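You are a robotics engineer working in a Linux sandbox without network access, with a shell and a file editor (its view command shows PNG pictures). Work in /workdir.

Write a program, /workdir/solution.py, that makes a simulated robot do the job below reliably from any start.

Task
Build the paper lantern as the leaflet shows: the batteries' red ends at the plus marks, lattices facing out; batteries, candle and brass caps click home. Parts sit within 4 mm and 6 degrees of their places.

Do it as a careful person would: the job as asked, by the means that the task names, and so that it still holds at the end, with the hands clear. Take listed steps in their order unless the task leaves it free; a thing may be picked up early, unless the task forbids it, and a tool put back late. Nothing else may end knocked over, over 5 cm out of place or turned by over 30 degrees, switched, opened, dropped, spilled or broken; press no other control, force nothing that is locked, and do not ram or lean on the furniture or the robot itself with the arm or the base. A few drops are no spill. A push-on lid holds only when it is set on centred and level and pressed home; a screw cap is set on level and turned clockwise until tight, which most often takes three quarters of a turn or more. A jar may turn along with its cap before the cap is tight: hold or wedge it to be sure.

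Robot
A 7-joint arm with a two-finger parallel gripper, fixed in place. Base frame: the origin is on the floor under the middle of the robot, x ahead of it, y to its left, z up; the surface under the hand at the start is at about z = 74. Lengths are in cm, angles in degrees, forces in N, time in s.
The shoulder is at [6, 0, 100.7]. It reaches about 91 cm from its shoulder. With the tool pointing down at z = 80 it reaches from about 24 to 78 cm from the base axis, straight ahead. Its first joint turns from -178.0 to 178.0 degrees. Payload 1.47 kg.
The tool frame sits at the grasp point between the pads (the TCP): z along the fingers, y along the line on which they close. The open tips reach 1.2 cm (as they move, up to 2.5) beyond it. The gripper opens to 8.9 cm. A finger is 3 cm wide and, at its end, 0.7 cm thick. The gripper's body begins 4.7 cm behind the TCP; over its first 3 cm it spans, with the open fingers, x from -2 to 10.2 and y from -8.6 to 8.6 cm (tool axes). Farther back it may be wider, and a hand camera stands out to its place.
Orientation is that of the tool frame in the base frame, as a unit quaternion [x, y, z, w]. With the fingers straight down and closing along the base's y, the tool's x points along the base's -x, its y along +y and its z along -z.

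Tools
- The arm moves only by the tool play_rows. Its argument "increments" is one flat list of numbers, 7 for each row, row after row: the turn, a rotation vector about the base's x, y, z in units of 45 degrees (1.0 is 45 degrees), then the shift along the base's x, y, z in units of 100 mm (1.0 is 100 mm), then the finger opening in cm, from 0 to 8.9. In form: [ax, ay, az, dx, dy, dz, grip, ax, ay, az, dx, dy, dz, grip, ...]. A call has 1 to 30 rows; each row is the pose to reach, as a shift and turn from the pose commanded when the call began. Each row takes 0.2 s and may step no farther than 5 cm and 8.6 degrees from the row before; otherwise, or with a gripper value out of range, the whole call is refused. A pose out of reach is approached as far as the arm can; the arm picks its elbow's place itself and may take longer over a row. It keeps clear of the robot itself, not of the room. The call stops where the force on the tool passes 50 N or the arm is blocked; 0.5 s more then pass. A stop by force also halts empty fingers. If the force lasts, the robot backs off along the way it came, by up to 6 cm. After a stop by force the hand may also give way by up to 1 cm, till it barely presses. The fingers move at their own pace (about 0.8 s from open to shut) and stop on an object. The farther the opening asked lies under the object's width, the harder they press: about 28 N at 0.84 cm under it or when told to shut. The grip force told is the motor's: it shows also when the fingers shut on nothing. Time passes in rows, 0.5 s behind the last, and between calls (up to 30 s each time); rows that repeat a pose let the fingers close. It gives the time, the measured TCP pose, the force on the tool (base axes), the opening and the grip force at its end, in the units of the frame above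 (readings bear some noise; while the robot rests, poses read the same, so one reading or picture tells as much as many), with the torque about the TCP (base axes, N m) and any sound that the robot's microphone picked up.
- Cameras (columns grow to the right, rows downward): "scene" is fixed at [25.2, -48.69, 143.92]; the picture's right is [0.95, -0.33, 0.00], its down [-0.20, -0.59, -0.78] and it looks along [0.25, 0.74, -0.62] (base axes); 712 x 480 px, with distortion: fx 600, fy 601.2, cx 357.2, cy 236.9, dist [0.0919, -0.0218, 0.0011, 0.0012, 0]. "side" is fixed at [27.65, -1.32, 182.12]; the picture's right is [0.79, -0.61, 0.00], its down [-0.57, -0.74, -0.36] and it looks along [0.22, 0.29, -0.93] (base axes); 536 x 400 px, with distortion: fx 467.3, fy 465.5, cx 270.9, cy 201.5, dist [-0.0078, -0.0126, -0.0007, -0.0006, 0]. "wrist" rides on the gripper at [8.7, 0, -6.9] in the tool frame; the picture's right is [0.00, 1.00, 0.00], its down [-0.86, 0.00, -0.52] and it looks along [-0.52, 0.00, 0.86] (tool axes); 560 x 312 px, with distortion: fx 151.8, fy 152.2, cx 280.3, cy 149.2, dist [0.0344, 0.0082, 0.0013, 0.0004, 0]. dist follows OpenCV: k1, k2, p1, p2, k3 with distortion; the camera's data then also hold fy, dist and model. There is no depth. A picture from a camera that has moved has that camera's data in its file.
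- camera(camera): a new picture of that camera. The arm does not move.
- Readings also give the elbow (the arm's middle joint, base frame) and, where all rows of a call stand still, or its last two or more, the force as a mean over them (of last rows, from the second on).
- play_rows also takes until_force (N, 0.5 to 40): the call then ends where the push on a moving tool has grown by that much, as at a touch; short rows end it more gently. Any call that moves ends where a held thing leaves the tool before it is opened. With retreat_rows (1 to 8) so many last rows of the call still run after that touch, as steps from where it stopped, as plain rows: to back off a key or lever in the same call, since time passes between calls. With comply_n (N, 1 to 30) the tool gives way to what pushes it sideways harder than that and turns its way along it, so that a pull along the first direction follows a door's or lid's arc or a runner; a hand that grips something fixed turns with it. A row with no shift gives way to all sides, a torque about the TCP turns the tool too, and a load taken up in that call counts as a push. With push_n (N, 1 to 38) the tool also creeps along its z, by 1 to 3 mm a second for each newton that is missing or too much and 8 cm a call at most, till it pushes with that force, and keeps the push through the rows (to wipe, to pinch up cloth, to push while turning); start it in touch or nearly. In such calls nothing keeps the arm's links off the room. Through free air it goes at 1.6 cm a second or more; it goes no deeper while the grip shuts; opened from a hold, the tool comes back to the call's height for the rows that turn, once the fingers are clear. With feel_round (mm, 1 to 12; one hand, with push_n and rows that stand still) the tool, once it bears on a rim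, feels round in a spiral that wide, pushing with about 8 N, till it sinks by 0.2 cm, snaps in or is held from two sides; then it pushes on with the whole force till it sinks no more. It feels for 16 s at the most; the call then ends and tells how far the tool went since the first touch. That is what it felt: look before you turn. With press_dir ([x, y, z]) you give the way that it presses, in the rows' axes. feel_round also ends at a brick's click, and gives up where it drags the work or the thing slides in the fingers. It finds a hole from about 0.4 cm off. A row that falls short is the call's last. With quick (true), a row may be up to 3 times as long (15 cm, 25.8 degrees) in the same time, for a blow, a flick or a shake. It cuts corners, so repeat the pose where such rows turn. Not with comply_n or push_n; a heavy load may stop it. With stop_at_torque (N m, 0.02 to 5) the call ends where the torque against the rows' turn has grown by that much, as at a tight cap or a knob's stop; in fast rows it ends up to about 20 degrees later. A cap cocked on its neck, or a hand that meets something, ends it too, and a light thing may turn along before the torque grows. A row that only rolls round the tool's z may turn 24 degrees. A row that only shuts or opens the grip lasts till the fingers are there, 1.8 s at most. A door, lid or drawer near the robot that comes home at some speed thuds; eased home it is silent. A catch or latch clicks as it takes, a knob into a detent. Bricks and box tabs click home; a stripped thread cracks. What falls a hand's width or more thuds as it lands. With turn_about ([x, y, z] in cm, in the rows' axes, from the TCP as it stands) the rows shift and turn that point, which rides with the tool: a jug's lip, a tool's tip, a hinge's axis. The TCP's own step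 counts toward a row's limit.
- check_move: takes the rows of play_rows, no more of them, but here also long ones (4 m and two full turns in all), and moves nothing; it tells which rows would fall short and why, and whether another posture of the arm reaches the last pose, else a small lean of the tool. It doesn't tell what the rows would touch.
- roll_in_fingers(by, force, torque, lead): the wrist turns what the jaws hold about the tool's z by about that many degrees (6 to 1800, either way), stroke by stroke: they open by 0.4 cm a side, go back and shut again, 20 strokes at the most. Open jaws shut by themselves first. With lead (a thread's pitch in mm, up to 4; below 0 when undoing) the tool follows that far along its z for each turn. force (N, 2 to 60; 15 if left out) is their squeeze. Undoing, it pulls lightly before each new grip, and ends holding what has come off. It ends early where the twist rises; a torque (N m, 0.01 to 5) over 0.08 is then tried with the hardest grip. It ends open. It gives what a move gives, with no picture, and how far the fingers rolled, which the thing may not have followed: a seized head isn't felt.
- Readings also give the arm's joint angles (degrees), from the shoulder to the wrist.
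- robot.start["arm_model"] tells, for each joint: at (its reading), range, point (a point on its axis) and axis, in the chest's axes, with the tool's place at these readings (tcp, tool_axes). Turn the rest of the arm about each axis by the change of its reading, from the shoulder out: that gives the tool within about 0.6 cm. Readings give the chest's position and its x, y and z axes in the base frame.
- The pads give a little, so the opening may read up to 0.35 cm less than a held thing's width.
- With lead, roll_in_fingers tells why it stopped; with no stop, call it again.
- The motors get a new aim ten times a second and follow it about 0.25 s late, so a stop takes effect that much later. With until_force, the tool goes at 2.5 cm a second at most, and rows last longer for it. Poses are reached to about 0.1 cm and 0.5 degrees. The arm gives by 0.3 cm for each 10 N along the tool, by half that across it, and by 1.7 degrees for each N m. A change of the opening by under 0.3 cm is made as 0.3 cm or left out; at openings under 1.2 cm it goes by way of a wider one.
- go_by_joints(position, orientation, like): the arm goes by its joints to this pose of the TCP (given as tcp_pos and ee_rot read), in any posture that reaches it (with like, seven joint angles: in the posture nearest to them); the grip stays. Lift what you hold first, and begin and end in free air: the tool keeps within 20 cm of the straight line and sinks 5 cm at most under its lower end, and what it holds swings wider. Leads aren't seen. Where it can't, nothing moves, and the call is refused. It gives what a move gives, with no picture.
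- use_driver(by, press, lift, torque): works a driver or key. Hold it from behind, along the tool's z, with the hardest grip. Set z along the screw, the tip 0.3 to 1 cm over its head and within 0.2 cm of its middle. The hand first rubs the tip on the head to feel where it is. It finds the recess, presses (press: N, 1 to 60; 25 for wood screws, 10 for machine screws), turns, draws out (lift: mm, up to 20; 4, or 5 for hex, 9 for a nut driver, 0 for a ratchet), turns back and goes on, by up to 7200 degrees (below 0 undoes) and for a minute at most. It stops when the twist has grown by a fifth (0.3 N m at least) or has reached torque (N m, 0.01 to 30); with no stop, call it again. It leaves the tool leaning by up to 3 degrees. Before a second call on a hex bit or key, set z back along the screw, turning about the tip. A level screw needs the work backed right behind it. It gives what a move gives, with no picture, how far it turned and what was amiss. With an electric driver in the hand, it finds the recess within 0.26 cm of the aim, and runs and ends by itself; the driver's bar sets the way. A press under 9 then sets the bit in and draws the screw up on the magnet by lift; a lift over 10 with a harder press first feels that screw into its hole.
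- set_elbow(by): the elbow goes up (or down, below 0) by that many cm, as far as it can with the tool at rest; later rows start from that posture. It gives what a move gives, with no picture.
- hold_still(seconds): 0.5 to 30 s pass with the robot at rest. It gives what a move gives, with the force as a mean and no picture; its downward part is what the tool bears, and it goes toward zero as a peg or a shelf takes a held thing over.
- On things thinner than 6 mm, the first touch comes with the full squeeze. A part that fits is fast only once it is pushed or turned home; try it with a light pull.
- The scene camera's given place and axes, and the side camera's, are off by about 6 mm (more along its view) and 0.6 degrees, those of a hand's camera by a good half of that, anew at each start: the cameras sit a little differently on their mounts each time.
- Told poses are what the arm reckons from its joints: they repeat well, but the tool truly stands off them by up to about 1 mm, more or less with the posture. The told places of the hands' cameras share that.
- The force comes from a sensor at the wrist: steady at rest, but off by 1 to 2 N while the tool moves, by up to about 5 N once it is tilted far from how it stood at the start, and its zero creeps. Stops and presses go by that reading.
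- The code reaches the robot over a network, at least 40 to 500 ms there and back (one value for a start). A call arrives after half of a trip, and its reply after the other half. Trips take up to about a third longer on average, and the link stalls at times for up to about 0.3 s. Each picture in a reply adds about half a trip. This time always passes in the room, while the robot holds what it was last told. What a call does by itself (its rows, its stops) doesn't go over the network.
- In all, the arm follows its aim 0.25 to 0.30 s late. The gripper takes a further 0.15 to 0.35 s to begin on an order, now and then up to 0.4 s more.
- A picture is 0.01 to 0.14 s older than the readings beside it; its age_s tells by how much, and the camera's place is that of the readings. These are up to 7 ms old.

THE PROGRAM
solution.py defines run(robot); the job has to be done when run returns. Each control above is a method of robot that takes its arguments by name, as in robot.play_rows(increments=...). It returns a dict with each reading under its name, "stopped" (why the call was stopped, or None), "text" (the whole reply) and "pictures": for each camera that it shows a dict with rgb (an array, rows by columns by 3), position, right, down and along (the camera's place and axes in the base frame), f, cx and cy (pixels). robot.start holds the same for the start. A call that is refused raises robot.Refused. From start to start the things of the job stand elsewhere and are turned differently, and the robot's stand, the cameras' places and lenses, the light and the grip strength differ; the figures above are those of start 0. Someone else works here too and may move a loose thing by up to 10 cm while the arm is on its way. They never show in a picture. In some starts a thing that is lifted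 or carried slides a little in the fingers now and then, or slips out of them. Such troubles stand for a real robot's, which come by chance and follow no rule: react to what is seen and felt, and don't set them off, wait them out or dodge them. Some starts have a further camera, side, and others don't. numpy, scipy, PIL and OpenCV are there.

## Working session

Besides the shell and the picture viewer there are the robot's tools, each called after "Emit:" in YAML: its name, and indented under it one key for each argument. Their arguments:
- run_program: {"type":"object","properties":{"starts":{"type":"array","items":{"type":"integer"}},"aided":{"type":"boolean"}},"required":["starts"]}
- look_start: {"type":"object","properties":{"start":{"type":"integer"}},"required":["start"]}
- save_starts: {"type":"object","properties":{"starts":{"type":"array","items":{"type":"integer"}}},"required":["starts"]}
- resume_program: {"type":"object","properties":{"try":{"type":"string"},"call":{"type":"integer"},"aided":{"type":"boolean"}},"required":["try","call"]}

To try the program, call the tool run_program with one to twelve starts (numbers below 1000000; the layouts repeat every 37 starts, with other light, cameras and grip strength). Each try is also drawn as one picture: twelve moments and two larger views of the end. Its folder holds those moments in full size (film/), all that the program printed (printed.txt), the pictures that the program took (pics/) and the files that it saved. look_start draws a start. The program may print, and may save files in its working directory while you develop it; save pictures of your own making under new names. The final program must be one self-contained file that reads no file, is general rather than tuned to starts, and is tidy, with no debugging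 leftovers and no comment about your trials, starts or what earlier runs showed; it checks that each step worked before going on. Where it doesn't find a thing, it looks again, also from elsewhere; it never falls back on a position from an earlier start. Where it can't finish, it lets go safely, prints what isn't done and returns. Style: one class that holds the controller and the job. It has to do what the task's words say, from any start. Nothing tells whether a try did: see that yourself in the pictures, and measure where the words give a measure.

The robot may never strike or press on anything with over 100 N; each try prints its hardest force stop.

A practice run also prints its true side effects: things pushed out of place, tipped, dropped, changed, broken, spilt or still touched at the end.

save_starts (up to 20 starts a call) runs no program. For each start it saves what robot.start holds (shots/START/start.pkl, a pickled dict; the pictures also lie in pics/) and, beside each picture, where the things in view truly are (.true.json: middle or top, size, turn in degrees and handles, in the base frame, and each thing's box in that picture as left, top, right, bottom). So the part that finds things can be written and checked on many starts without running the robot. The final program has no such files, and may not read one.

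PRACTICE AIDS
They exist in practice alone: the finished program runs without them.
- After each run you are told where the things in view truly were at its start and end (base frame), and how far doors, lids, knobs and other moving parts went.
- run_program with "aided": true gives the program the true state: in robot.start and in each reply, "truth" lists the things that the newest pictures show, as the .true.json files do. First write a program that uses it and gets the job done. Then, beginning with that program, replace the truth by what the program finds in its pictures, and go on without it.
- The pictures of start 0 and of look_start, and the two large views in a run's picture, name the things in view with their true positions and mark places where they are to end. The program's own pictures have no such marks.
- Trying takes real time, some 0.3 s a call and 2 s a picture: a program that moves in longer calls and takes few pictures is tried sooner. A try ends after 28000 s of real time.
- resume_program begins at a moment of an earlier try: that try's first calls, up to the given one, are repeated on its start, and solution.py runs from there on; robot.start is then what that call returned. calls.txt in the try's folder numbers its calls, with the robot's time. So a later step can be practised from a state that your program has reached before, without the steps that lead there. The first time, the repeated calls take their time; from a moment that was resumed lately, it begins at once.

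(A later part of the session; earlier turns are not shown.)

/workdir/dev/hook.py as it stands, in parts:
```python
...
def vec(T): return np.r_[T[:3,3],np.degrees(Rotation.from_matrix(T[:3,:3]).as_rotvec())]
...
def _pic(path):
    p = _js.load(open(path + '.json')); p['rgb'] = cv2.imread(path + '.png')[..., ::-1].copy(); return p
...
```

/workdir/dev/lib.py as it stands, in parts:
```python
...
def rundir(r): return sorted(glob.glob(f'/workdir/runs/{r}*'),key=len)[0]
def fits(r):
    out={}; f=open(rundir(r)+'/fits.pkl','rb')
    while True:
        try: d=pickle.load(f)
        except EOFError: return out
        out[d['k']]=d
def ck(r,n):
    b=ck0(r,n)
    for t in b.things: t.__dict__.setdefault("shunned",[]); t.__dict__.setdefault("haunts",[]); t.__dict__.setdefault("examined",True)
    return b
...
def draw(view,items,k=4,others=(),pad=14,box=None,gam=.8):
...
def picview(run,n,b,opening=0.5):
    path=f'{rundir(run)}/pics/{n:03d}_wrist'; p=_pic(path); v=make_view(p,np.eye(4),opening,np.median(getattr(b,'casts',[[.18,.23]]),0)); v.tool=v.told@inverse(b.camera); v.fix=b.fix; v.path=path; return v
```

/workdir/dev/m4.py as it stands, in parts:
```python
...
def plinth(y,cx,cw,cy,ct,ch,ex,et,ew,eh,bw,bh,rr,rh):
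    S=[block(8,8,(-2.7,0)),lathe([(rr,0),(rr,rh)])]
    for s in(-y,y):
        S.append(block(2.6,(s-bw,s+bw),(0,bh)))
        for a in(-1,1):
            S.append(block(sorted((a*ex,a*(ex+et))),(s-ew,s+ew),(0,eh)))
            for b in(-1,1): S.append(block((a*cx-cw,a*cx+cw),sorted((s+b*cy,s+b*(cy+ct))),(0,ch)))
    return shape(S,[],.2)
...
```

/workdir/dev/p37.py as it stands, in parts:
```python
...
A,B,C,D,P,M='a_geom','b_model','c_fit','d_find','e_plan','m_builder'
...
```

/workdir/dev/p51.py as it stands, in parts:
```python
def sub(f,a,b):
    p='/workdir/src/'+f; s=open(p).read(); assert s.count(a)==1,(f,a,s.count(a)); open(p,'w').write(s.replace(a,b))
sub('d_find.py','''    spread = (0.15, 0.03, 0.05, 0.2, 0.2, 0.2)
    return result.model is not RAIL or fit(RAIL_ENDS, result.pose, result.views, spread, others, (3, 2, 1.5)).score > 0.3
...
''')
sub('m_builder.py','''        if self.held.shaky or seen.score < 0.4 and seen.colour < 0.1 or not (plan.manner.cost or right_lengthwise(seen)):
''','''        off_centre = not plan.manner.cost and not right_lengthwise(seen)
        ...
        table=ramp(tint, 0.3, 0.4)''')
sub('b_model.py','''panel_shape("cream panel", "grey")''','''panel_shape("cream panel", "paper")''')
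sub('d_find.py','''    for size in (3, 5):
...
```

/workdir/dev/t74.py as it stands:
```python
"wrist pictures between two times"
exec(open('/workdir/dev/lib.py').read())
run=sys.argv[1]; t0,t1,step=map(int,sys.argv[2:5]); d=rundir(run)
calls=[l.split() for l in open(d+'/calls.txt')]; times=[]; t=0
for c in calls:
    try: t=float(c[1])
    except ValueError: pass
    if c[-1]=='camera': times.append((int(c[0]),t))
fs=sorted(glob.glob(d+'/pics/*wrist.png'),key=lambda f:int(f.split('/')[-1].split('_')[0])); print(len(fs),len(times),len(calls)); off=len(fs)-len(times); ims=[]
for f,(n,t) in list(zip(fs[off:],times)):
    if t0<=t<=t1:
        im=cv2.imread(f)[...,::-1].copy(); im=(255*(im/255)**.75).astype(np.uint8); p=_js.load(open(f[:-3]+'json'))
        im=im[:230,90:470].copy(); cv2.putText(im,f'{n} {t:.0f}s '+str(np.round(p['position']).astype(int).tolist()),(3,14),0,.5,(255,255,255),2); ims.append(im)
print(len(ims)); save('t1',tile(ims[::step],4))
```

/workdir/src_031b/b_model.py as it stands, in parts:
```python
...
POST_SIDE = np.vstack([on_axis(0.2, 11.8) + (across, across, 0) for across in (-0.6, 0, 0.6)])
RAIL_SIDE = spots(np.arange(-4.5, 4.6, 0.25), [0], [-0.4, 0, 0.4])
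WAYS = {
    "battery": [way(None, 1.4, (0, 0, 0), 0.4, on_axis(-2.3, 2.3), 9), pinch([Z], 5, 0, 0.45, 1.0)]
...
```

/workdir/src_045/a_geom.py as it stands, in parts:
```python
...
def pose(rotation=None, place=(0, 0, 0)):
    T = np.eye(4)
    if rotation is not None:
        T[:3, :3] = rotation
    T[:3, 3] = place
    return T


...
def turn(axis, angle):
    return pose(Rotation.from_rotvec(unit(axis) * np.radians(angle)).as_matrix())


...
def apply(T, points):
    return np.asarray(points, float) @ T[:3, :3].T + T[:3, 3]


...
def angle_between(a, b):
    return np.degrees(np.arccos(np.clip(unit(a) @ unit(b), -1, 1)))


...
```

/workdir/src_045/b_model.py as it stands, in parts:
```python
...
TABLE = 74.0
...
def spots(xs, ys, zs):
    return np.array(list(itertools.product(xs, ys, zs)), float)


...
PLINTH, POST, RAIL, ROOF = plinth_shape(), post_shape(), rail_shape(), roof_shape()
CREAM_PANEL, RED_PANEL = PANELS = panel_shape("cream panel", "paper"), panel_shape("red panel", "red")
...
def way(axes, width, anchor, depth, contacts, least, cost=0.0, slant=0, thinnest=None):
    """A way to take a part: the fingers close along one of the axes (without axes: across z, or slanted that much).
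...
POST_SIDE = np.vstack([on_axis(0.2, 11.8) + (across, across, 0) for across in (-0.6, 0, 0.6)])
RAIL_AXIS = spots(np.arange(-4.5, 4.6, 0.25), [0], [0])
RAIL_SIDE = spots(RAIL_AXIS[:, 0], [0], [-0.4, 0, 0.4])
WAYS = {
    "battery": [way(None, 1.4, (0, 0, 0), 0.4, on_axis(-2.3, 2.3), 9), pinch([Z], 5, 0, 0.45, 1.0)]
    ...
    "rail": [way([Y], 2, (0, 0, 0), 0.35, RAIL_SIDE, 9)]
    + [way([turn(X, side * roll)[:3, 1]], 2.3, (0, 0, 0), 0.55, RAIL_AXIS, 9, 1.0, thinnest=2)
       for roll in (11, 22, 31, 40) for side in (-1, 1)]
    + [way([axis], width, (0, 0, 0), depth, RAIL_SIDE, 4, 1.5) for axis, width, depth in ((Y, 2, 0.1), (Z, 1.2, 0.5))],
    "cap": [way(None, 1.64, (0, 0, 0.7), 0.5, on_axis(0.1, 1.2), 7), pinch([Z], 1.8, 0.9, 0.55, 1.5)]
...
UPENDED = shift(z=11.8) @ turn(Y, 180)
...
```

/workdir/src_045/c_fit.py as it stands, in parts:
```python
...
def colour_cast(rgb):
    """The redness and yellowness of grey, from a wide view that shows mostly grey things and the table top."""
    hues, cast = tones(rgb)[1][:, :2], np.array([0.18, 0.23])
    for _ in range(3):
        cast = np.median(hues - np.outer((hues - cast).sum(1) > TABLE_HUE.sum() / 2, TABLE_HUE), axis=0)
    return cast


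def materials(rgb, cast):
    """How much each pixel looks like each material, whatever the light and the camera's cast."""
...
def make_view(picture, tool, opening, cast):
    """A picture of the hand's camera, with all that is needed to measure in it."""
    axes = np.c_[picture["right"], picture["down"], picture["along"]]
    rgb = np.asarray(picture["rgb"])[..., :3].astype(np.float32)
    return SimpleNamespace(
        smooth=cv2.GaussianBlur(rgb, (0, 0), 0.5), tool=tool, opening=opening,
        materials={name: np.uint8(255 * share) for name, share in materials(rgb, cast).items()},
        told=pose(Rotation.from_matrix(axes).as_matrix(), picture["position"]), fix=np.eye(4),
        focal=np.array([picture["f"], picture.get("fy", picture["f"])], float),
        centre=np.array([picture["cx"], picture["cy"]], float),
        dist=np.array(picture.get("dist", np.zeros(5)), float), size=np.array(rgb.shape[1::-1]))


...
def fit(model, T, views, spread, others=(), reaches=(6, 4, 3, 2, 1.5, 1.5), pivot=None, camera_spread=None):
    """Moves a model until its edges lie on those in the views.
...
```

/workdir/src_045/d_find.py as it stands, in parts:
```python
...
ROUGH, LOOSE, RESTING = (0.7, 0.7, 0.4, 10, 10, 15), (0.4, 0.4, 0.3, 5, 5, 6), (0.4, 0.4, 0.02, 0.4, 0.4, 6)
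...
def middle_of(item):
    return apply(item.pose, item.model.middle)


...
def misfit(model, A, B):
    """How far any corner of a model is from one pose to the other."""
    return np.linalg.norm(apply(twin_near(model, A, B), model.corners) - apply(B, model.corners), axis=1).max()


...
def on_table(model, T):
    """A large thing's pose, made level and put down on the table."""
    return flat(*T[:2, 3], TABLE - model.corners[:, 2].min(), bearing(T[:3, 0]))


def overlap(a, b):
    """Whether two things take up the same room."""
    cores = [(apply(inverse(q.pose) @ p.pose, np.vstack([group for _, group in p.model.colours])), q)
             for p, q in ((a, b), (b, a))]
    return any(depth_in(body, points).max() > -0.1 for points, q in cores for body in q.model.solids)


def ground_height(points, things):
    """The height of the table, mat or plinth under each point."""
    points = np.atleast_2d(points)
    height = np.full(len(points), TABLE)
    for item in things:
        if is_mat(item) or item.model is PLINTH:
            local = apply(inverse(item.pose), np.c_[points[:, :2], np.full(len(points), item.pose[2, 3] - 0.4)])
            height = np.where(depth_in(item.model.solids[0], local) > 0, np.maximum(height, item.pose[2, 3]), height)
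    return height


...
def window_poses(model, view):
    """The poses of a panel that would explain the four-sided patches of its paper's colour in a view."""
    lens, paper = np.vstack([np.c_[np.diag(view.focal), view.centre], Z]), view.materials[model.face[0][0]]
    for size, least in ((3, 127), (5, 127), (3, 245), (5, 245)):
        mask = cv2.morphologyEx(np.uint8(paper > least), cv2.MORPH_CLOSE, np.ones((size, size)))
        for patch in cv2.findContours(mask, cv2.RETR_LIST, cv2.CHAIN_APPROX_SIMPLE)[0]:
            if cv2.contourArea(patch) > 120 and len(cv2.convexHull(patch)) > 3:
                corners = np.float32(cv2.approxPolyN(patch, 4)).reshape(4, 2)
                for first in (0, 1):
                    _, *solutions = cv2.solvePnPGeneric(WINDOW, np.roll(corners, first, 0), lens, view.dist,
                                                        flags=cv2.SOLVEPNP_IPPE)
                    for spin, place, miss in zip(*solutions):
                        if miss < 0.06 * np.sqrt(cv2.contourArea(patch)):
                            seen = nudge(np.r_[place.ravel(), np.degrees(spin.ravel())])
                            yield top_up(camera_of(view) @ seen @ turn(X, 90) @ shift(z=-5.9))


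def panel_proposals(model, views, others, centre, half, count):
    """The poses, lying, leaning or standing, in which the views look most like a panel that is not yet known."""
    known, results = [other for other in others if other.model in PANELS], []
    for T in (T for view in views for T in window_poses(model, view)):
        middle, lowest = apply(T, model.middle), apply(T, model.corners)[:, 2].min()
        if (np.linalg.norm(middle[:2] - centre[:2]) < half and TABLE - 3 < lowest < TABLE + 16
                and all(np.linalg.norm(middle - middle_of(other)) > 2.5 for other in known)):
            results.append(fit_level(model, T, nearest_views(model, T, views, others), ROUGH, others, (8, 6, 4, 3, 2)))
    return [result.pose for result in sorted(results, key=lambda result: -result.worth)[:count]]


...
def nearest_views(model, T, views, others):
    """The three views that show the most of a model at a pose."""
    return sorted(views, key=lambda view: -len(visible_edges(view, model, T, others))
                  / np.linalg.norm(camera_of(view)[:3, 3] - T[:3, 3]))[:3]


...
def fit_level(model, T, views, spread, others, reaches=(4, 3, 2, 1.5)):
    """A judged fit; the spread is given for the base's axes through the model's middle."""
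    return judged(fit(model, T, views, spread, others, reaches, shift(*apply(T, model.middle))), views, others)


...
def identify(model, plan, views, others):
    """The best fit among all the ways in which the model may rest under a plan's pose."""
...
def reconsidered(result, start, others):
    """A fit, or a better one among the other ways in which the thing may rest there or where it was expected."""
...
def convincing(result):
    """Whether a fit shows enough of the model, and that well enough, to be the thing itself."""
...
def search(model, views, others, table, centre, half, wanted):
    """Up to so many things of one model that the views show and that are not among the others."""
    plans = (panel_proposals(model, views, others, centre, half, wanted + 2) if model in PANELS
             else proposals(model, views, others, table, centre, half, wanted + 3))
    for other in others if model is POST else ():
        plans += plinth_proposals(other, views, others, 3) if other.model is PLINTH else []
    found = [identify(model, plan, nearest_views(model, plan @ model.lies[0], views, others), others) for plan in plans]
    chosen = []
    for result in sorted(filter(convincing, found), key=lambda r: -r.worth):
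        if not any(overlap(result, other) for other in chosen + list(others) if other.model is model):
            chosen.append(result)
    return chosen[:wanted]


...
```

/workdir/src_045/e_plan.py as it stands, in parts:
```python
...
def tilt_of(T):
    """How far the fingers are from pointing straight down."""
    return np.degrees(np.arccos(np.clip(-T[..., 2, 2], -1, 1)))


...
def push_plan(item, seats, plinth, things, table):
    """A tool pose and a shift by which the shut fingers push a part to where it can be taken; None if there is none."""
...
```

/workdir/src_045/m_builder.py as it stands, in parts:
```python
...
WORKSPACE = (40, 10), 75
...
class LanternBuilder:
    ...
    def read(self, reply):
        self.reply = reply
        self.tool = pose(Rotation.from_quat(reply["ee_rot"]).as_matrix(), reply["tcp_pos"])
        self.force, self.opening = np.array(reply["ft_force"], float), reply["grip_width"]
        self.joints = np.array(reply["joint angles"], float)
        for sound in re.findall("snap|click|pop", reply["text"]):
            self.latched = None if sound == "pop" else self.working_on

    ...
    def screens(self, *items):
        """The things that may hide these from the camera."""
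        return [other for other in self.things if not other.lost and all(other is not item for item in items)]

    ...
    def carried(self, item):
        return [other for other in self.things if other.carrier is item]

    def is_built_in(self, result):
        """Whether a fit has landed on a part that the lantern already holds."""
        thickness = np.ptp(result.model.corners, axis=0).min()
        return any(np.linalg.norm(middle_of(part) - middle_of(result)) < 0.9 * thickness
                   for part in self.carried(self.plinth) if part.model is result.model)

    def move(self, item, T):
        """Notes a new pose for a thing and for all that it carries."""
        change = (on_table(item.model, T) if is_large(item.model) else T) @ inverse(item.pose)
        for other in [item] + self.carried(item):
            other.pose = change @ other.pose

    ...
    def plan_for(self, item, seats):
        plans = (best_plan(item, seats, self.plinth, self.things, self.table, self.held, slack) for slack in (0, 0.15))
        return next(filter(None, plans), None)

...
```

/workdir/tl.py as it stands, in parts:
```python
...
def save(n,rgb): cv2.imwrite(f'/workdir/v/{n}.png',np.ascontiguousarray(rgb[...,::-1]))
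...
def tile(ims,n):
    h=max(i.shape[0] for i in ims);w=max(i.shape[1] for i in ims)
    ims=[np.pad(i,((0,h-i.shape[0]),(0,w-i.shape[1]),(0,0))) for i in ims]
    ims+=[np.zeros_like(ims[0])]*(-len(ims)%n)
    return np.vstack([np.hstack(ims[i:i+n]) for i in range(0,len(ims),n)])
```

View /workdir/v/t1.png

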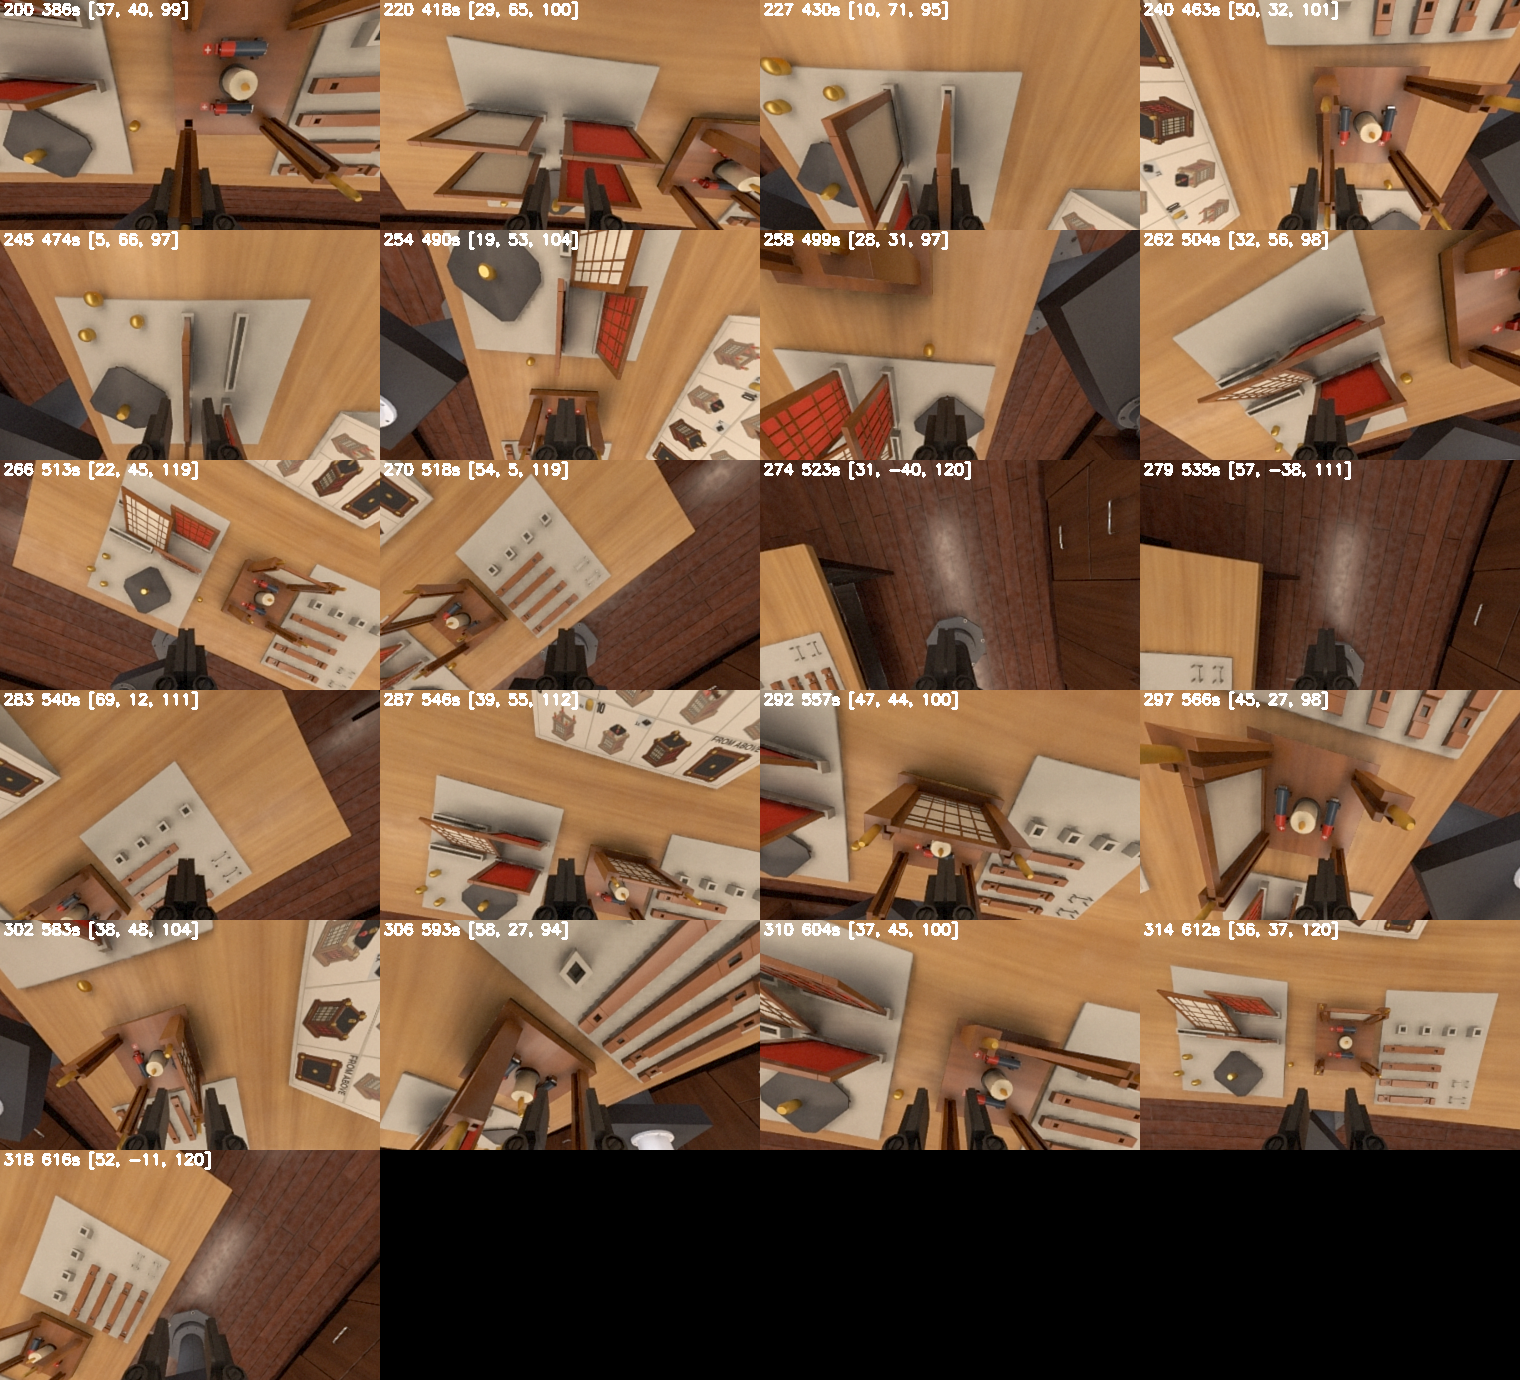

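```bash
cd /workdir && python dev/t74.py 045_start127 544 612 1 && awk '$2>540 && $2<612' runs/045_start127/calls.txt | tr '\n' ';' | sed 's/ s play_rows//g; s/ s camera/c/g'; echo; for r in 022_start15 022_start3 026_start33 036_start93 038_start54; do n=$(grep -m1 "passed its limit" runs/$r/calls.log | cut -d' ' -f1); echo "== $r $n $(grep -m1 "passed its limit" runs/$r/calls.log | grep -o 'hardest at [0-9]* N')"; awk -v n=$n '$1<=n && $3=="plan"' runs/$r/log.txt | tail -1 | cut -c1-150; done
```

```text
399 398 1295
13
282 540.2;283 540.4c;284 542.8;285 542.9c;286 545.5;287 545.6c;288 547.8 s go_by_joints;289 550.2;290 550.4c;291 556.9;292 557.0c;293 559.8;294 560.0c;295 564.0;296 565.6;297 565.8c;298 575.3;299 578.0;300 578.1c;301 582.5;302 582.6c;303 587.3;304 587.5c;305 592.8;306 592.9c;307 599.8;308 600.0c;309 603.5;310 603.6c;311 609.3;312 609.4c;313 611.6;314 611.8c;
== 022_start15 96 hardest at 50 N
64 130s plan battery ('batteries', 0) cost 1.7 open 3.2 gap 0.12 tilt 14/0 [-2.25  0.01 -0.    0.18 90.   -0.18]
== 022_start3 676 hardest at 59 N
268 493s plan cream panel ('cream panels', 1) cost 0.9 open 2.4 gap 0.60 tilt 1/0 [  0.     0.    11.27   0.   180.     0.  ]
== 026_start33 1171 hardest at 50 N
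1147 1728s plan cap ('brass caps', 3) cost 1.1 open 3.4 gap 0.20 tilt 0/0 [  0.    0.    2.7 180.   -0.    0. ]
== 036_start93 408 hardest at 50 N
403 770s plan rail None cost 6.0 open 4.1 gap 0.11 tilt 15/20 [  0.82  -1.14   1.9    3.03 166.46  46.16]
== 038_start54 460 hardest at 50 N
455 1036s plan rail None cost 5.3 open 4.1 gap 0.24 tilt 2/10 [ -3.     0.86   2.13 158.     0.     0.  ]
```

View /workdir/v/t1.png

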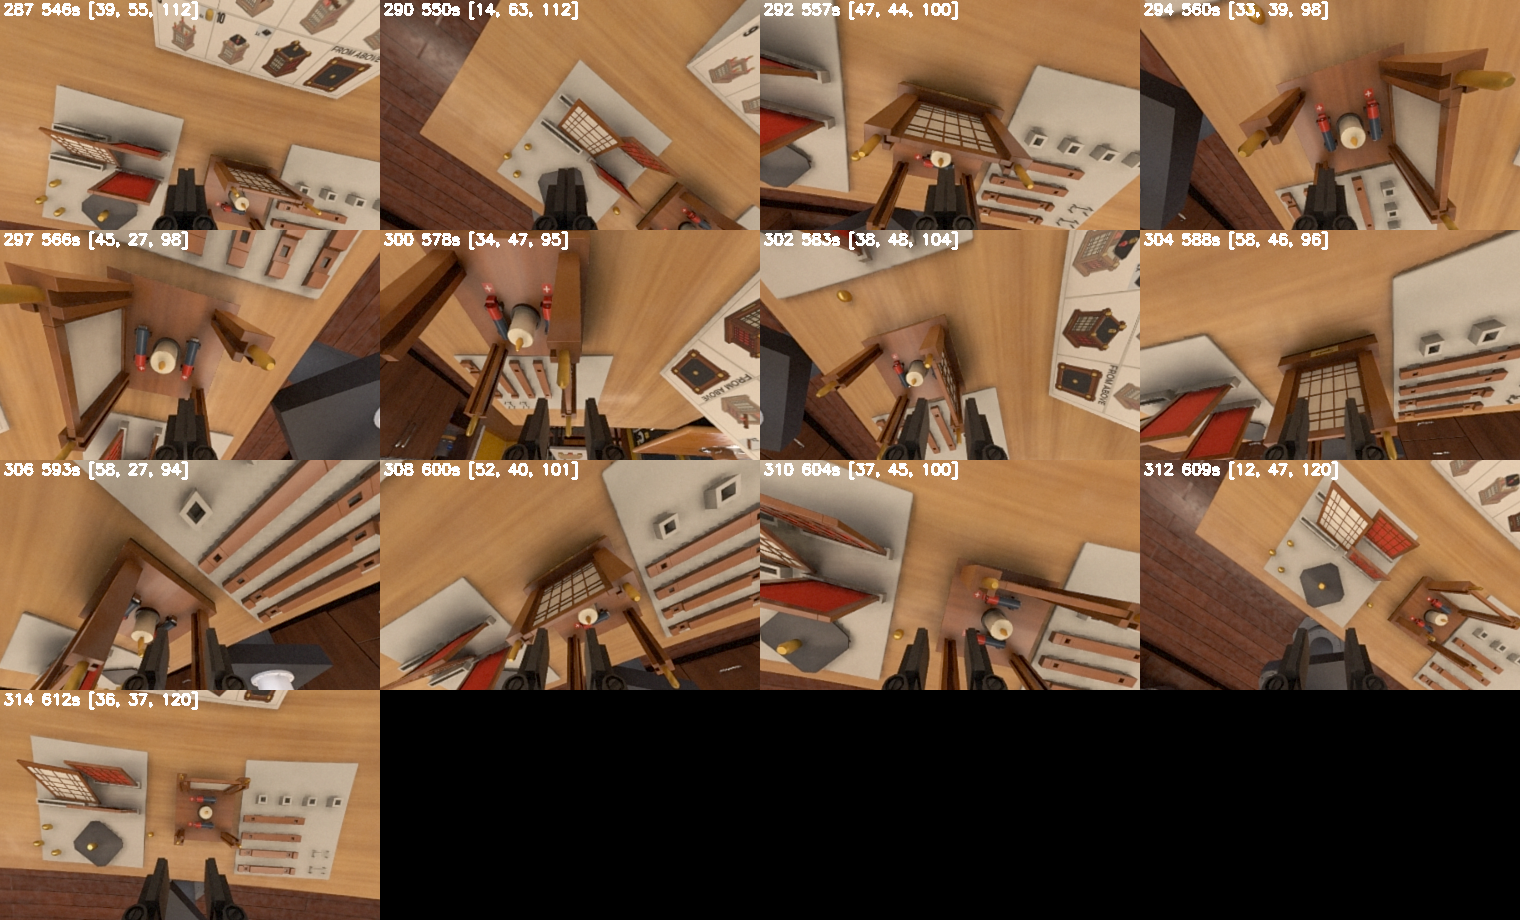

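```bash
cd /workdir && cat > dev/scene.py <<'EOF'
"rebuilds the builder's state for a final run from a dev run of the same layout"
exec(open('/workdir/dev/lib.py').read())
def scene(run,dev,step,k=-1):
    d=rundir(run); ns=sorted(int(f.split('/')[-1].split('_')[0]) for f in glob.glob(d+'/pics/*wrist.png'))
    n=[int(x.split()[0]) for x in open(rundir(dev)+'/log.txt') if '--- '+step in x][k]; b=ck(dev,n)
    b.casts=[colour_cast(_pic(f'{d}/pics/{k:03d}_wrist')['rgb']) for k in ns[:5]]; b.fix=np.eye(4)
    cal=[picview(run,k,b,8) for k in ns[5:9]]; T=b.plinth.pose
    for _ in range(3): r=fit(PLINTH,on_table(PLINTH,T),cal,(.5,.5,.03,.1,.1,1),[],(8,6,4,3,2,1.5,1.5),camera_spread=(.4,.4,.6,.5,.5,.5)); T=r.pose
    b.fix=cal[0].fix; b.move(b.plinth,T); print('cal',round(r.score,2),vec(b.fix))
    calls=[int(l.split()[0]) for l in open(d+'/calls.txt') if l.split()[-1]=='camera']; num=dict(zip(calls,ns[1:]))
    return b,calls,lambda c,o=0: picview(run,num[c],b,o)
EOF
cat > dev/t83.py <<'EOF'
exec(open('/workdir/dev/scene.py').read())
b,calls,V=scene('045_start127','038_start53','cream')
for t in b.things:
    if t.model in PANELS and sys.argv[0].endswith('t83.py'): print(t.model.name,middle_of(t),t.carrier and t.carrier.model.name)
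item=next(t for t in b.things if t.model is CREAM_PANEL and t.carrier is not b.plinth); item.lost=True; item.carrier=None; others=b.screens(item); m=CREAM_PANEL
if sys.argv[0].endswith('t83.py'):
  vs=[V(c) for c in (254,256,260,262,264,266,287,290,312,314)]
  save('t1',tile([np.vstack([draw(v,[(t.model,t.pose) for t in others if t.model in PANELS],1,box=(100,0,460,200)),np.dstack([v.materials['paper'][:200,100:460]]*3)]) for v in vs],5))
EOF
python dev/t83.py
```

```text
cal 0.69 [ 0.23  0.06  0.01  0.4   0.38 -0.24]
cream panel [11.62 59.75 80.7 ] mat of the panels
cream panel [43.74 37.95 82.7 ] plinth
red panel [21.73 49.5  80.7 ] mat of the panels
red panel [26.71 54.41 80.7 ] mat of the panels
```

View /workdir/v/t1.png

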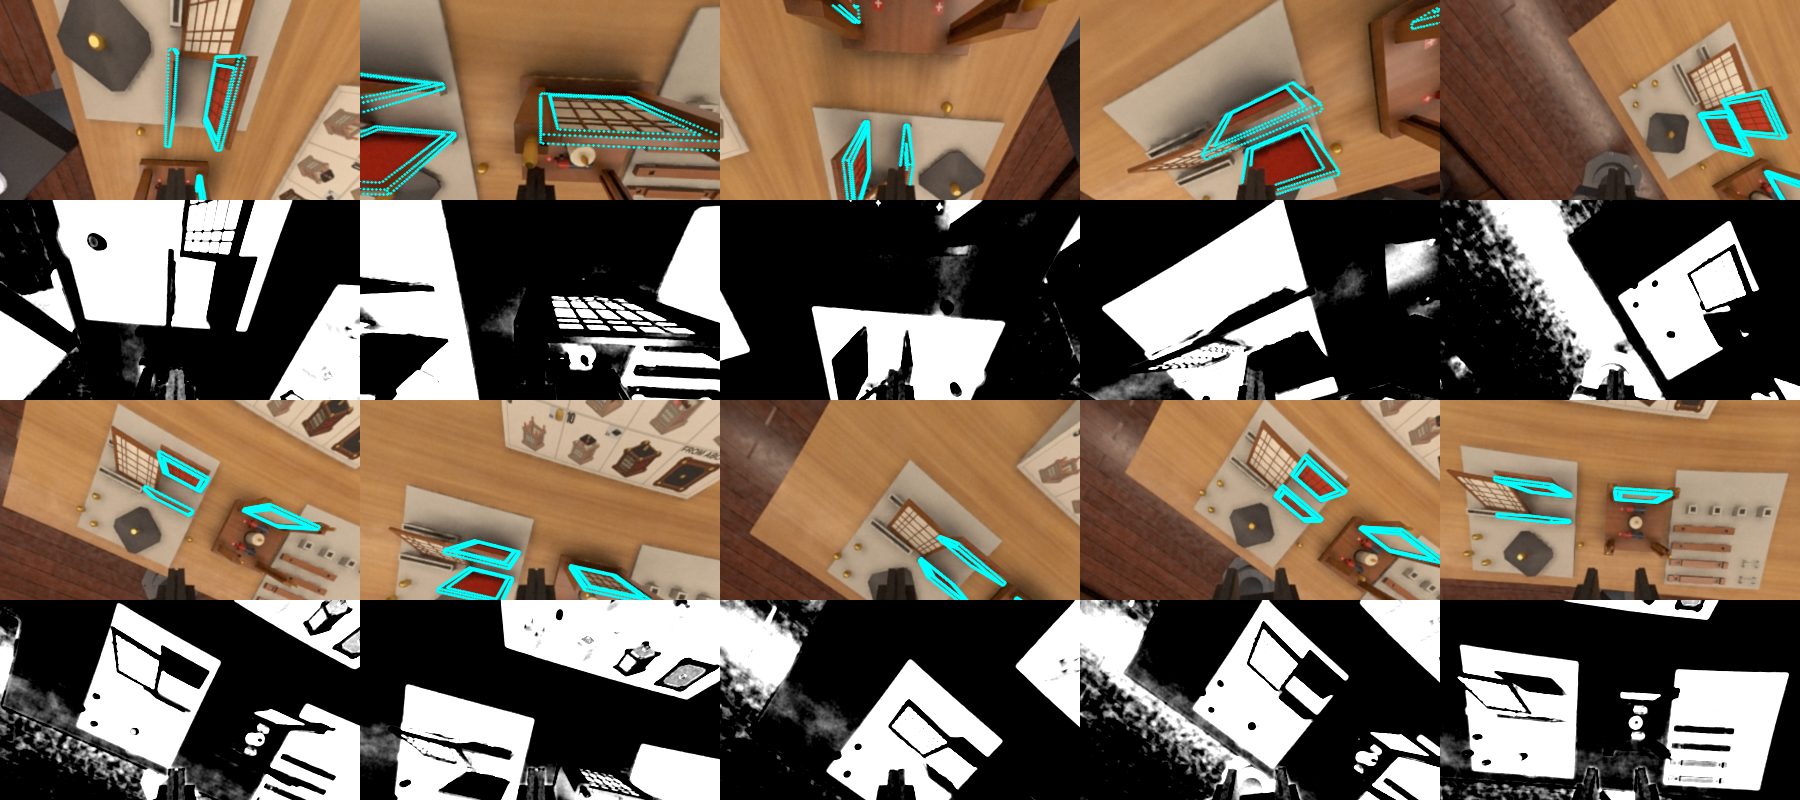

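```bash
cd /workdir && cat > dev/t84.py <<'EOF'
exec(open('/workdir/dev/t83.py').read())
for c in (254,262,264,266,287,290,312,314):
    v=V(c); ws=[T for T in window_poses(m,v) if np.linalg.norm(apply(T,m.middle)-(16,61,80))<12]
    print(c,[(apply(T,m.middle).round(0).tolist(),round(angle_between(T[:3,2],Z))) for T in ws][:6])
for cs in ([c for c in calls if 263<c<277],[c for c in calls if 277<c<291],[c for c in calls if 311<c<323]):
    vs=[V(c) for c in cs]
    P=panel_proposals(m,vs,others,np.array(WORKSPACE[0]),75,3)
    for T in P:
        r=identify(m,T,nearest_views(m,T,vs,others),others); print('  ',cs[0],middle_of(r),f'tilt {angle_between(r.pose[:3,2],Z):.0f} s{r.score:.2f} c{r.colour:.2f} w{r.worth:.2f} n{r.seen:.0f}',convincing(r),b.is_built_in(r))
EOF
python dev/t84.py
```

```text
cal 0.69 [ 0.23  0.06  0.01  0.4   0.38 -0.24]
254 [([19.0, 61.0, 69.0], 52), ([19.0, 60.0, 69.0], 36)]
262 [([10.0, 60.0, 70.0], 31)]
264 []
266 []
287 []
290 []
312 []
314 []
   264 [44.19 39.55 80.15] tilt 8 s0.44 c1.00 w0.44 n108 False False
   264 [44.19 39.55 80.15] tilt 8 s0.44 c1.00 w0.44 n108 False False
   264 [42.85 39.01 81.34] tilt 89 s0.41 c0.69 w0.31 n149 False False
   279 [43.3  37.52 82.22] tilt 11 s0.59 c1.00 w0.59 n443 True False
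   279 [44.28 29.   74.4 ] tilt 80 s0.32 c0.59 w0.23 n125 False False
   279 [44.26 34.97 79.84] tilt 90 s0.39 c0.50 w0.24 n764 False False
   312 [45.54 38.14 79.48] tilt 1 s0.88 c0.40 w0.48 n4 False False
   312 [44.13 40.04 80.66] tilt 12 s0.33 c0.98 w0.33 n77 False False
   312 [43.24 41.36 77.61] tilt 4 s0.30 c1.00 w0.30 n186 False False
```

```bash
cd /workdir && cat > dev/p52.py <<'EOF'
def sub(f,a,b):
    p='/workdir/src/'+f; s=open(p).read(); assert s.count(a)==1,(f,a,s.count(a)); open(p,'w').write(s.replace(a,b))
sub('d_find.py','''    for size, least in ((3, 127), (5, 127), (3, 245), (5, 245)):
''','''    for size, least in itertools.product((1, 3, 5), (127, 245)):
''')
sub('d_find.py','''def ground_height(points, things):
''','''def same_part(a, b):
    """Whether two fits or things stand for one and the same part; panels look alike but for their paper."""
    distance = np.linalg.norm(middle_of(a) - middle_of(b))
    if a.model in PANELS and b.model in PANELS:
        return distance < 2.5
    return a.model is b.model and (distance < 0.9 * np.ptp(a.model.corners, axis=0).min() or overlap(a, b))


def ground_height(points, things):
''')
sub('d_find.py','''    known, results = [other for other in others if other.model in PANELS], []
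    for T in (T for view in views for T in window_poses(model, view)):
        middle, lowest = apply(T, model.middle), apply(T, model.corners)[:, 2].min()
        if (np.linalg.norm(middle[:2] - centre[:2]) < half and TABLE - 3 < lowest < TABLE + 16
                and all(np.linalg.norm(middle - middle_of(other)) > 2.5 for other in known)):
            results.append(fit_level(model, T, nearest_views(model, T, views, others), ROUGH, others, (8, 6, 4, 3, 2)))
    return [result.pose for result in sorted(results, key=lambda result: -result.worth)[:count]]
''','''    tried, results, chosen = [], [], []
    for T in (T for view in views for T in window_poses(model, view)):
        middle, lowest = apply(T, model.middle), apply(T, model.corners)[:, 2].min()
        if (np.linalg.norm(middle[:2] - centre[:2]) < half and TABLE - 4 < lowest < TABLE + 16
                and all(misfit(model, T, earlier) > 0.7 for earlier in tried)):
            tried.append(T)
            results.append(fit_level(model, T, nearest_views(model, T, views, others), ROUGH, others, (8, 6, 4, 3, 2)))
    for result in sorted(results, key=lambda result: -result.worth):
        if (result.seen > 60 and not any(same_part(result, other) for other in others)
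                and all(misfit(model, result.pose, T) > 0.7 for T in chosen)):
            chosen.append(result.pose)
    return chosen[:count]
''')
sub('d_find.py','''        if not any(overlap(result, other) for other in chosen + list(others) if other.model is model):
''','''        if not any(same_part(result, other) for other in chosen + list(others)):
''')
sub('m_builder.py','''        thickness = np.ptp(result.model.corners, axis=0).min()
        return any(np.linalg.norm(middle_of(part) - middle_of(result)) < 0.9 * thickness
                   for part in self.carried(self.plinth) if part.model is result.model)
''','''        return any(same_part(result, part) for part in self.carried(self.plinth))
''')
EOF
python dev/p52.py && time python dev/t84.py
```

```text
cal 0.69 [ 0.23  0.06  0.01  0.4   0.38 -0.24]
254 [([19.0, 61.0, 69.0], 52), ([19.0, 60.0, 69.0], 36), ([18.0, 62.0, 68.0], 34), ([19.0, 61.0, 69.0], 52), ([19.0, 60.0, 69.0], 36)]
262 [([10.0, 60.0, 70.0], 31)]
264 [([17.0, 60.0, 79.0], 89), ([17.0, 60.0, 80.0], 82), ([14.0, 58.0, 84.0], 13), ([14.0, 59.0, 85.0], 76)]
266 [([17.0, 60.0, 80.0], 90), ([18.0, 60.0, 80.0], 50), ([18.0, 58.0, 84.0], 26), ([17.0, 61.0, 78.0], 88), ([18.0, 60.0, 79.0], 52), ([18.0, 59.0, 83.0], 26)]
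287 []
290 [([17.0, 60.0, 79.0], 88), ([17.0, 61.0, 83.0], 27), ([17.0, 60.0, 79.0], 90), ([17.0, 60.0, 83.0], 26)]
312 [([17.0, 60.0, 80.0], 90), ([17.0, 60.0, 80.0], 72), ([16.0, 58.0, 84.0], 21), ([17.0, 60.0, 79.0], 90), ([18.0, 61.0, 79.0], 73), ([17.0, 59.0, 84.0], 21)]
314 [([17.0, 60.0, 79.0], 90), ([17.0, 60.0, 79.0], 16), ([18.0, 60.0, 80.0], 31), ([18.0, 59.0, 81.0], 69)]
   264 [17.25 60.33 79.38] tilt 90 s0.69 c0.95 w0.67 n1234 True False
   264 [17.25 60.33 79.39] tilt 90 s0.69 c0.96 w0.67 n1234 True False
   264 [17.22 60.38 76.53] tilt 90 s0.51 c0.61 w0.36 n935 False False
   279 [17.35 60.31 79.45] tilt 89 s0.62 c0.90 w0.57 n1215 True False
   279 [43.3  37.52 82.22] tilt 11 s0.59 c1.00 w0.59 n443 True True
   279 [16.64 60.45 83.21] tilt 30 s0.41 c0.70 w0.32 n1198 False False
   312 [17.26 60.26 79.4 ] tilt 90 s0.66 c0.94 w0.64 n1205 True False
   312 [17.26 60.26 79.4 ] tilt 90 s0.66 c0.94 w0.63 n1205 True False
   312 [16.66 60.36 78.84] tilt 36 s0.65 c0.76 w0.53 n1093 True False
real	0m13.076s
user	0m13.935s
sys	0m0.241s
```

```bash
cd /workdir && cat > dev/t85.py <<'EOF'
"which rail grips twisted the rail, and what followed"
import glob,re,numpy as np
from scipy.spatial.transform import Rotation as R
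tot=0
for d in sorted(glob.glob('/workdir/runs/0[2-4]*')):
    try: L=open(d+'/log.txt').read().split('\n'); C={int(l.split()[0]):l for l in open(d+'/calls.log')}
    except OSError: continue
    for i,l in enumerate(L):
        if ' plan rail' not in l: continue
        v=np.array(l[l.rindex('[')+1:l.rindex(']')].split(),float); M=R.from_rotvec(v[3:],degrees=True).as_matrix(); y=M[:,1]
        roll=np.degrees(np.arctan2(abs(y[2]),abs(y[1]))); tot+=1
        loc=[x for x in L[:i] if ' locate ' in x and ' rail ' in x][-1:]; up=re.search(r'up (\S+)',loc[0]).group(1) if loc and ' up ' in loc[0] else '1'
        tilt=np.degrees(np.arccos(min(1,abs(float(up)))))
        if roll>3 and roll<87 or 12<tilt<80:
            n=int(l.split()[0]); close=next((C[k] for k in range(n+1,n+9) if k in C and re.search(r'2r g[01]\.',C[k])),'')
            nxt=next((x for x in L[i+1:] if 'TROUBLE' in x or 'MISHAP' in x or '---' in x),'')
            print(d[14:],n,f'tilt {tilt:.0f} twist {roll:.0f}',re.search(r'cost.*tilt \S+',l).group(0),'|',' '.join(re.findall(r'F \[.*?\]|w \S+',close)),'STOP' if 'limit' in close else '',' '.join(nxt.split()[2:8]))
print(tot)
EOF
python dev/t85.py | tail -60
cat > dev/t86.py <<'EOF'
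exec(open('/workdir/dev/t83.py').read())
vs=[V(c) for c in calls if 263<c<277]; r=search(m,vs,others,b.table,np.array(WORKSPACE[0]),75,1)[0]; r=reconsidered(r,r,others); print(middle_of(r),r.pose[:3,:3].T.ravel(),r.worth)
item.pose=r.pose; item.lost=False; seats=[s for n,ss in b.steps if n=='cream panels' for s in ss if s.part is None]
for _ in range(2):
    p=b.plan_for(item,seats); print('plan',p and (p.seat and p.seat.key,round(p.cost,1),p.gap,tilt_of(item.pose@p.grasp))); item.pose=item.pose@UPENDED
EOF
python dev/t86.py
```

```text
022_start11 341 tilt 27 twist 0 cost 4.5 open 2.7 gap 0.60 tilt 28/8 | F [-0.4, 0.0, -0.1] w 2.02  --- lower rails cpu 51
025_start17 379 tilt 24 twist 11 cost 4.9 open 4.0 gap 0.60 tilt 15/1 |   TROUBLE the fingers met something at
025_start17 390 tilt 27 twist 11 cost 6.6 open 3.0 gap 0.60 tilt 17/1 | F [0.1, 0.2, 0.3] w 2.0  --- lower rails cpu 64
025_start31 319 tilt 16 twist 0 cost 2.2 open 3.2 gap 0.60 tilt 19/8 | F [-1.1, 0.5, 0.1] w 1.99  --- lower rails cpu 51
026_start40 296 tilt 26 twist 0 cost 3.9 open 2.7 gap 0.60 tilt 26/0 | F [-0.1, -0.2, 0.2] w 2.0  --- lower rails cpu 49
026_start48 331 tilt 27 twist 0 cost 4.9 open 2.7 gap 0.60 tilt 28/8 | F [0.2, 0.7, 0.3] w 2.05  --- lower rails cpu 58
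027_start19 352 tilt 45 twist 31 cost 5.9 open 4.1 gap 0.11 tilt 16/20 | F [-2.2, 0.3, 4.2] w 2.09  --- lower rails cpu 56
027_start54 366 tilt 22 twist 22 cost 4.1 open 4.1 gap 0.24 tilt 1/10 | F [0.1, 0.0, 0.7] w 1.99  --- lower rails cpu 63
027_start56 375 tilt 45 twist 31 cost 5.2 open 4.1 gap 0.26 tilt 15/20 | F [-2.3, -2.5, 1.1] w 2.11  --- lower rails cpu 60
031_start77 310 tilt 27 twist 0 cost 4.2 open 2.7 gap 0.60 tilt 28/0 | F [0.1, 0.2, 0.1] w 2.01  --- lower rails cpu 54
033_start85 344 tilt 26 twist 0 cost 4.4 open 2.7 gap 0.60 tilt 27/8 | F [-0.6, 1.3, 0.5] w 2.0  --- lower rails cpu 59
033_start91 409 tilt 24 twist 11 cost 5.3 open 4.1 gap 0.58 tilt 13/0 | F [-0.2, -1.9, 2.2] w 2.03  --- lower rails cpu 80
036_start93 403 tilt 45 twist 31 cost 6.0 open 4.1 gap 0.11 tilt 15/20 | F [-0.5, 1.9, -0.4] w 2.0 w 1: w the STOP --- lower rails cpu 79
037_start40 347 tilt 26 twist 0 cost 3.9 open 2.7 gap 0.60 tilt 26/0 | F [-0.2, 0.3, -0.1] w 2.0  --- lower rails cpu 64
037_start44 515 tilt 73 twist 90 cost 6.8 open 3.0 gap 0.60 tilt 41/52 |   TROUBLE a rail could not be
037_start48 402 tilt 26 twist 0 cost 4.4 open 2.7 gap 0.60 tilt 27/8 | F [0.6, 0.7, 0.2] w 2.01  --- lower rails cpu 76
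038_start51 345 tilt 23 twist 22 cost 6.3 open 3.0 gap 0.47 tilt 7/11 | F [-0.1, -0.3, 1.1] w 2.04  --- lower rails cpu 70
038_start53 486 tilt 14 twist 0 cost 0.9 open 3.8 gap 0.60 tilt 14/0 | F [0.4, 0.5, 0.3] w 2.04  --- upper rails cpu 140
038_start54 455 tilt 24 twist 22 cost 5.3 open 4.1 gap 0.24 tilt 2/10 | F [0.5, 0.0, -0.6] w 2.15 w 1: w the STOP TROUBLE a rail slipped out of
038_start56 372 tilt 44 twist 31 cost 5.2 open 4.1 gap 0.26 tilt 15/20 | F [-2.7, -1.1, 6.0] w 2.08  --- lower rails cpu 66
041_start93 361 tilt 46 twist 31 cost 5.3 open 3.5 gap 0.26 tilt 16/20 | F [-1.0, 1.3, -0.4] w 2.0  --- lower rails cpu 53
567
cal 0.69 [ 0.23  0.06  0.01  0.4   0.38 -0.24]
[17.25 60.33 79.39] [-0.43 -0.39 -0.81  0.61  0.54 -0.58  0.66 -0.75  0.01] 0.6680381451928574
plan (None, np.float64(8.2), np.float64(0.30561569283279366), np.float64(40.00824389398352))
plan (None, np.float64(9.4), 0.6, np.float64(35.814747555423494))
```

```bash
cd /workdir && cat > dev/p53.py <<'EOF'
def sub(f,a,b):
    p='/workdir/src/'+f; s=open(p).read(); assert s.count(a)==1,(f,a,s.count(a)); open(p,'w').write(s.replace(a,b))
sub('b_model.py','''RAIL_AXIS = spots(np.arange(-4.5, 4.6, 0.25), [0], [0])
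RAIL_SIDE = spots(RAIL_AXIS[:, 0], [0], [-0.4, 0, 0.4])
''','''RAIL_SIDE = spots(np.arange(-4.5, 4.6, 0.25), [0], [-0.4, 0, 0.4])
''')
sub('b_model.py','''    + [way([turn(X, side * roll)[:3, 1]], 2.3, (0, 0, 0), 0.55, RAIL_AXIS, 9, 1.0, thinnest=2)
       for roll in (11, 22, 31, 40) for side in (-1, 1)]
''','')
EOF
python dev/p53.py; cat > dev/t87.py <<'EOF'
"tilted rails: plans without twisting grips"
exec(open('/workdir/dev/lib.py').read())
import time
CASES=[('033_start91',409),('038_start51',345),('038_start54',455),('038_start56',372),('041_start93',361),('036_start93',403),('037_start40',347),('037_start48',402),('033_start85',344)]
def case(run,n):
    k=[int(x.split()[0]) for x in open(rundir(run)+'/log.txt') if '--- ' in x and int(x.split()[0])<=n][-1]; b=ck(run,k)
    d=[d for d in fits(run).values() if d['n']==n and d['tag']=='locate'][-1]
    for t,(nm,T,lost) in zip(b.things,d['things']): t.pose=T
    item=min((t for t in b.things if t.model is RAIL),key=lambda t:np.linalg.norm(t.pose[:3,3]-d['pose'][:3,3])); item.pose=d['pose']
    seats=next([s for s in ss if s.part is None] for nm,ss in b.steps if any(s.part is None for s in ss))
    return k,b,item,seats
if sys.argv[0].endswith('t87.py'):
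  for run,n in CASES:
    k,b,item,seats=case(run,n); t0=time.time(); p=b.plan_for(item,seats); t1=time.time()
    q=push_plan(item,seats,b.plinth,b.things,b.table)
    print(run,k,middle_of(item),'x',item.pose[:3,0],f'tilt {np.degrees(np.arccos(abs(item.pose[2,2]))):.0f}','plan',p and (p.seat and p.seat.key,round(p.cost,1),round(p.opening,1),vec(p.grasp),round(float(tilt_of(item.pose@p.grasp)))),'push',q and (q[1],round(float(tilt_of(q[0])))),f'{t1-t0:.0f}+{time.time()-t1:.0f}s',flush=True)
EOF
python dev/t87.py
```

```text
033_start91 405 [ 42.4  -54.83  75.  ] x [ 1.   -0.03 -0.  ] tilt 24 plan (None, np.float64(10.1), 2.7, array([ -0.32,   0.  ,  -2.76,  46.59,   0.  , 173.87]), 37) push (array([-7.  ,  0.23,  0.  ]), 12) 1+1s
038_start51 337 [40.39 -7.77 74.96] x [ 0.97  0.26 -0.  ] tilt 22 plan None push None 1+1s
038_start54 451 [ 42.48 -54.96  75.05] x [ 1.   -0.03 -0.01] tilt 24 plan (None, np.float64(6.5), 2.7, array([ -0.32,   0.  ,   2.76, 173.87,  -0.  ,  46.59]), 37) push (array([-10.  ,   0.28,   0.  ]), 12) 0+1s
038_start56 352 [43.73 14.04 75.07] x [-0.72  0.7  -0.01] tilt 44 plan None push None 0+1s
041_start93 341 [43.74 13.96 75.07] x [-0.71  0.7  -0.  ] tilt 45 plan None push None 0+1s
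036_start93 383 [43.69 13.97 75.08] x [-0.72  0.7  -0.  ] tilt 44 plan None push None 0+1s
037_start40 326 [59.96 -4.72 75.07] x [-0.65  0.76 -0.01] tilt 26 plan (('lower rails', 1), np.float64(3.9), 2.7, array([  0. ,   0. ,   2.5,   0. , 180. ,   0. ]), 26) push (array([-2.27,  2.66,  0.  ]), 0) 0+0s
037_start48 382 [ 28.76 -22.26  75.18] x [0.05 1.   0.02] tilt 26 plan (('lower rails', 1), np.float64(4.4), 2.7, array([ -0.33,   0.  ,   2.48,   0.  , 172.5 ,   0.  ]), 27) push (array([0.19, 3.49, 0.  ]), 0) 0+0s
033_start85 324 [ 28.8 -22.1  75.2] x [0.05 1.   0.02] tilt 26 plan (('lower rails', 1), np.float64(4.4), 2.7, array([ -0.33,   0.  ,   2.48,   0.  , 172.5 ,   0.  ]), 27) push (array([0.19, 3.49, 0.  ]), 0) 0+0s
```

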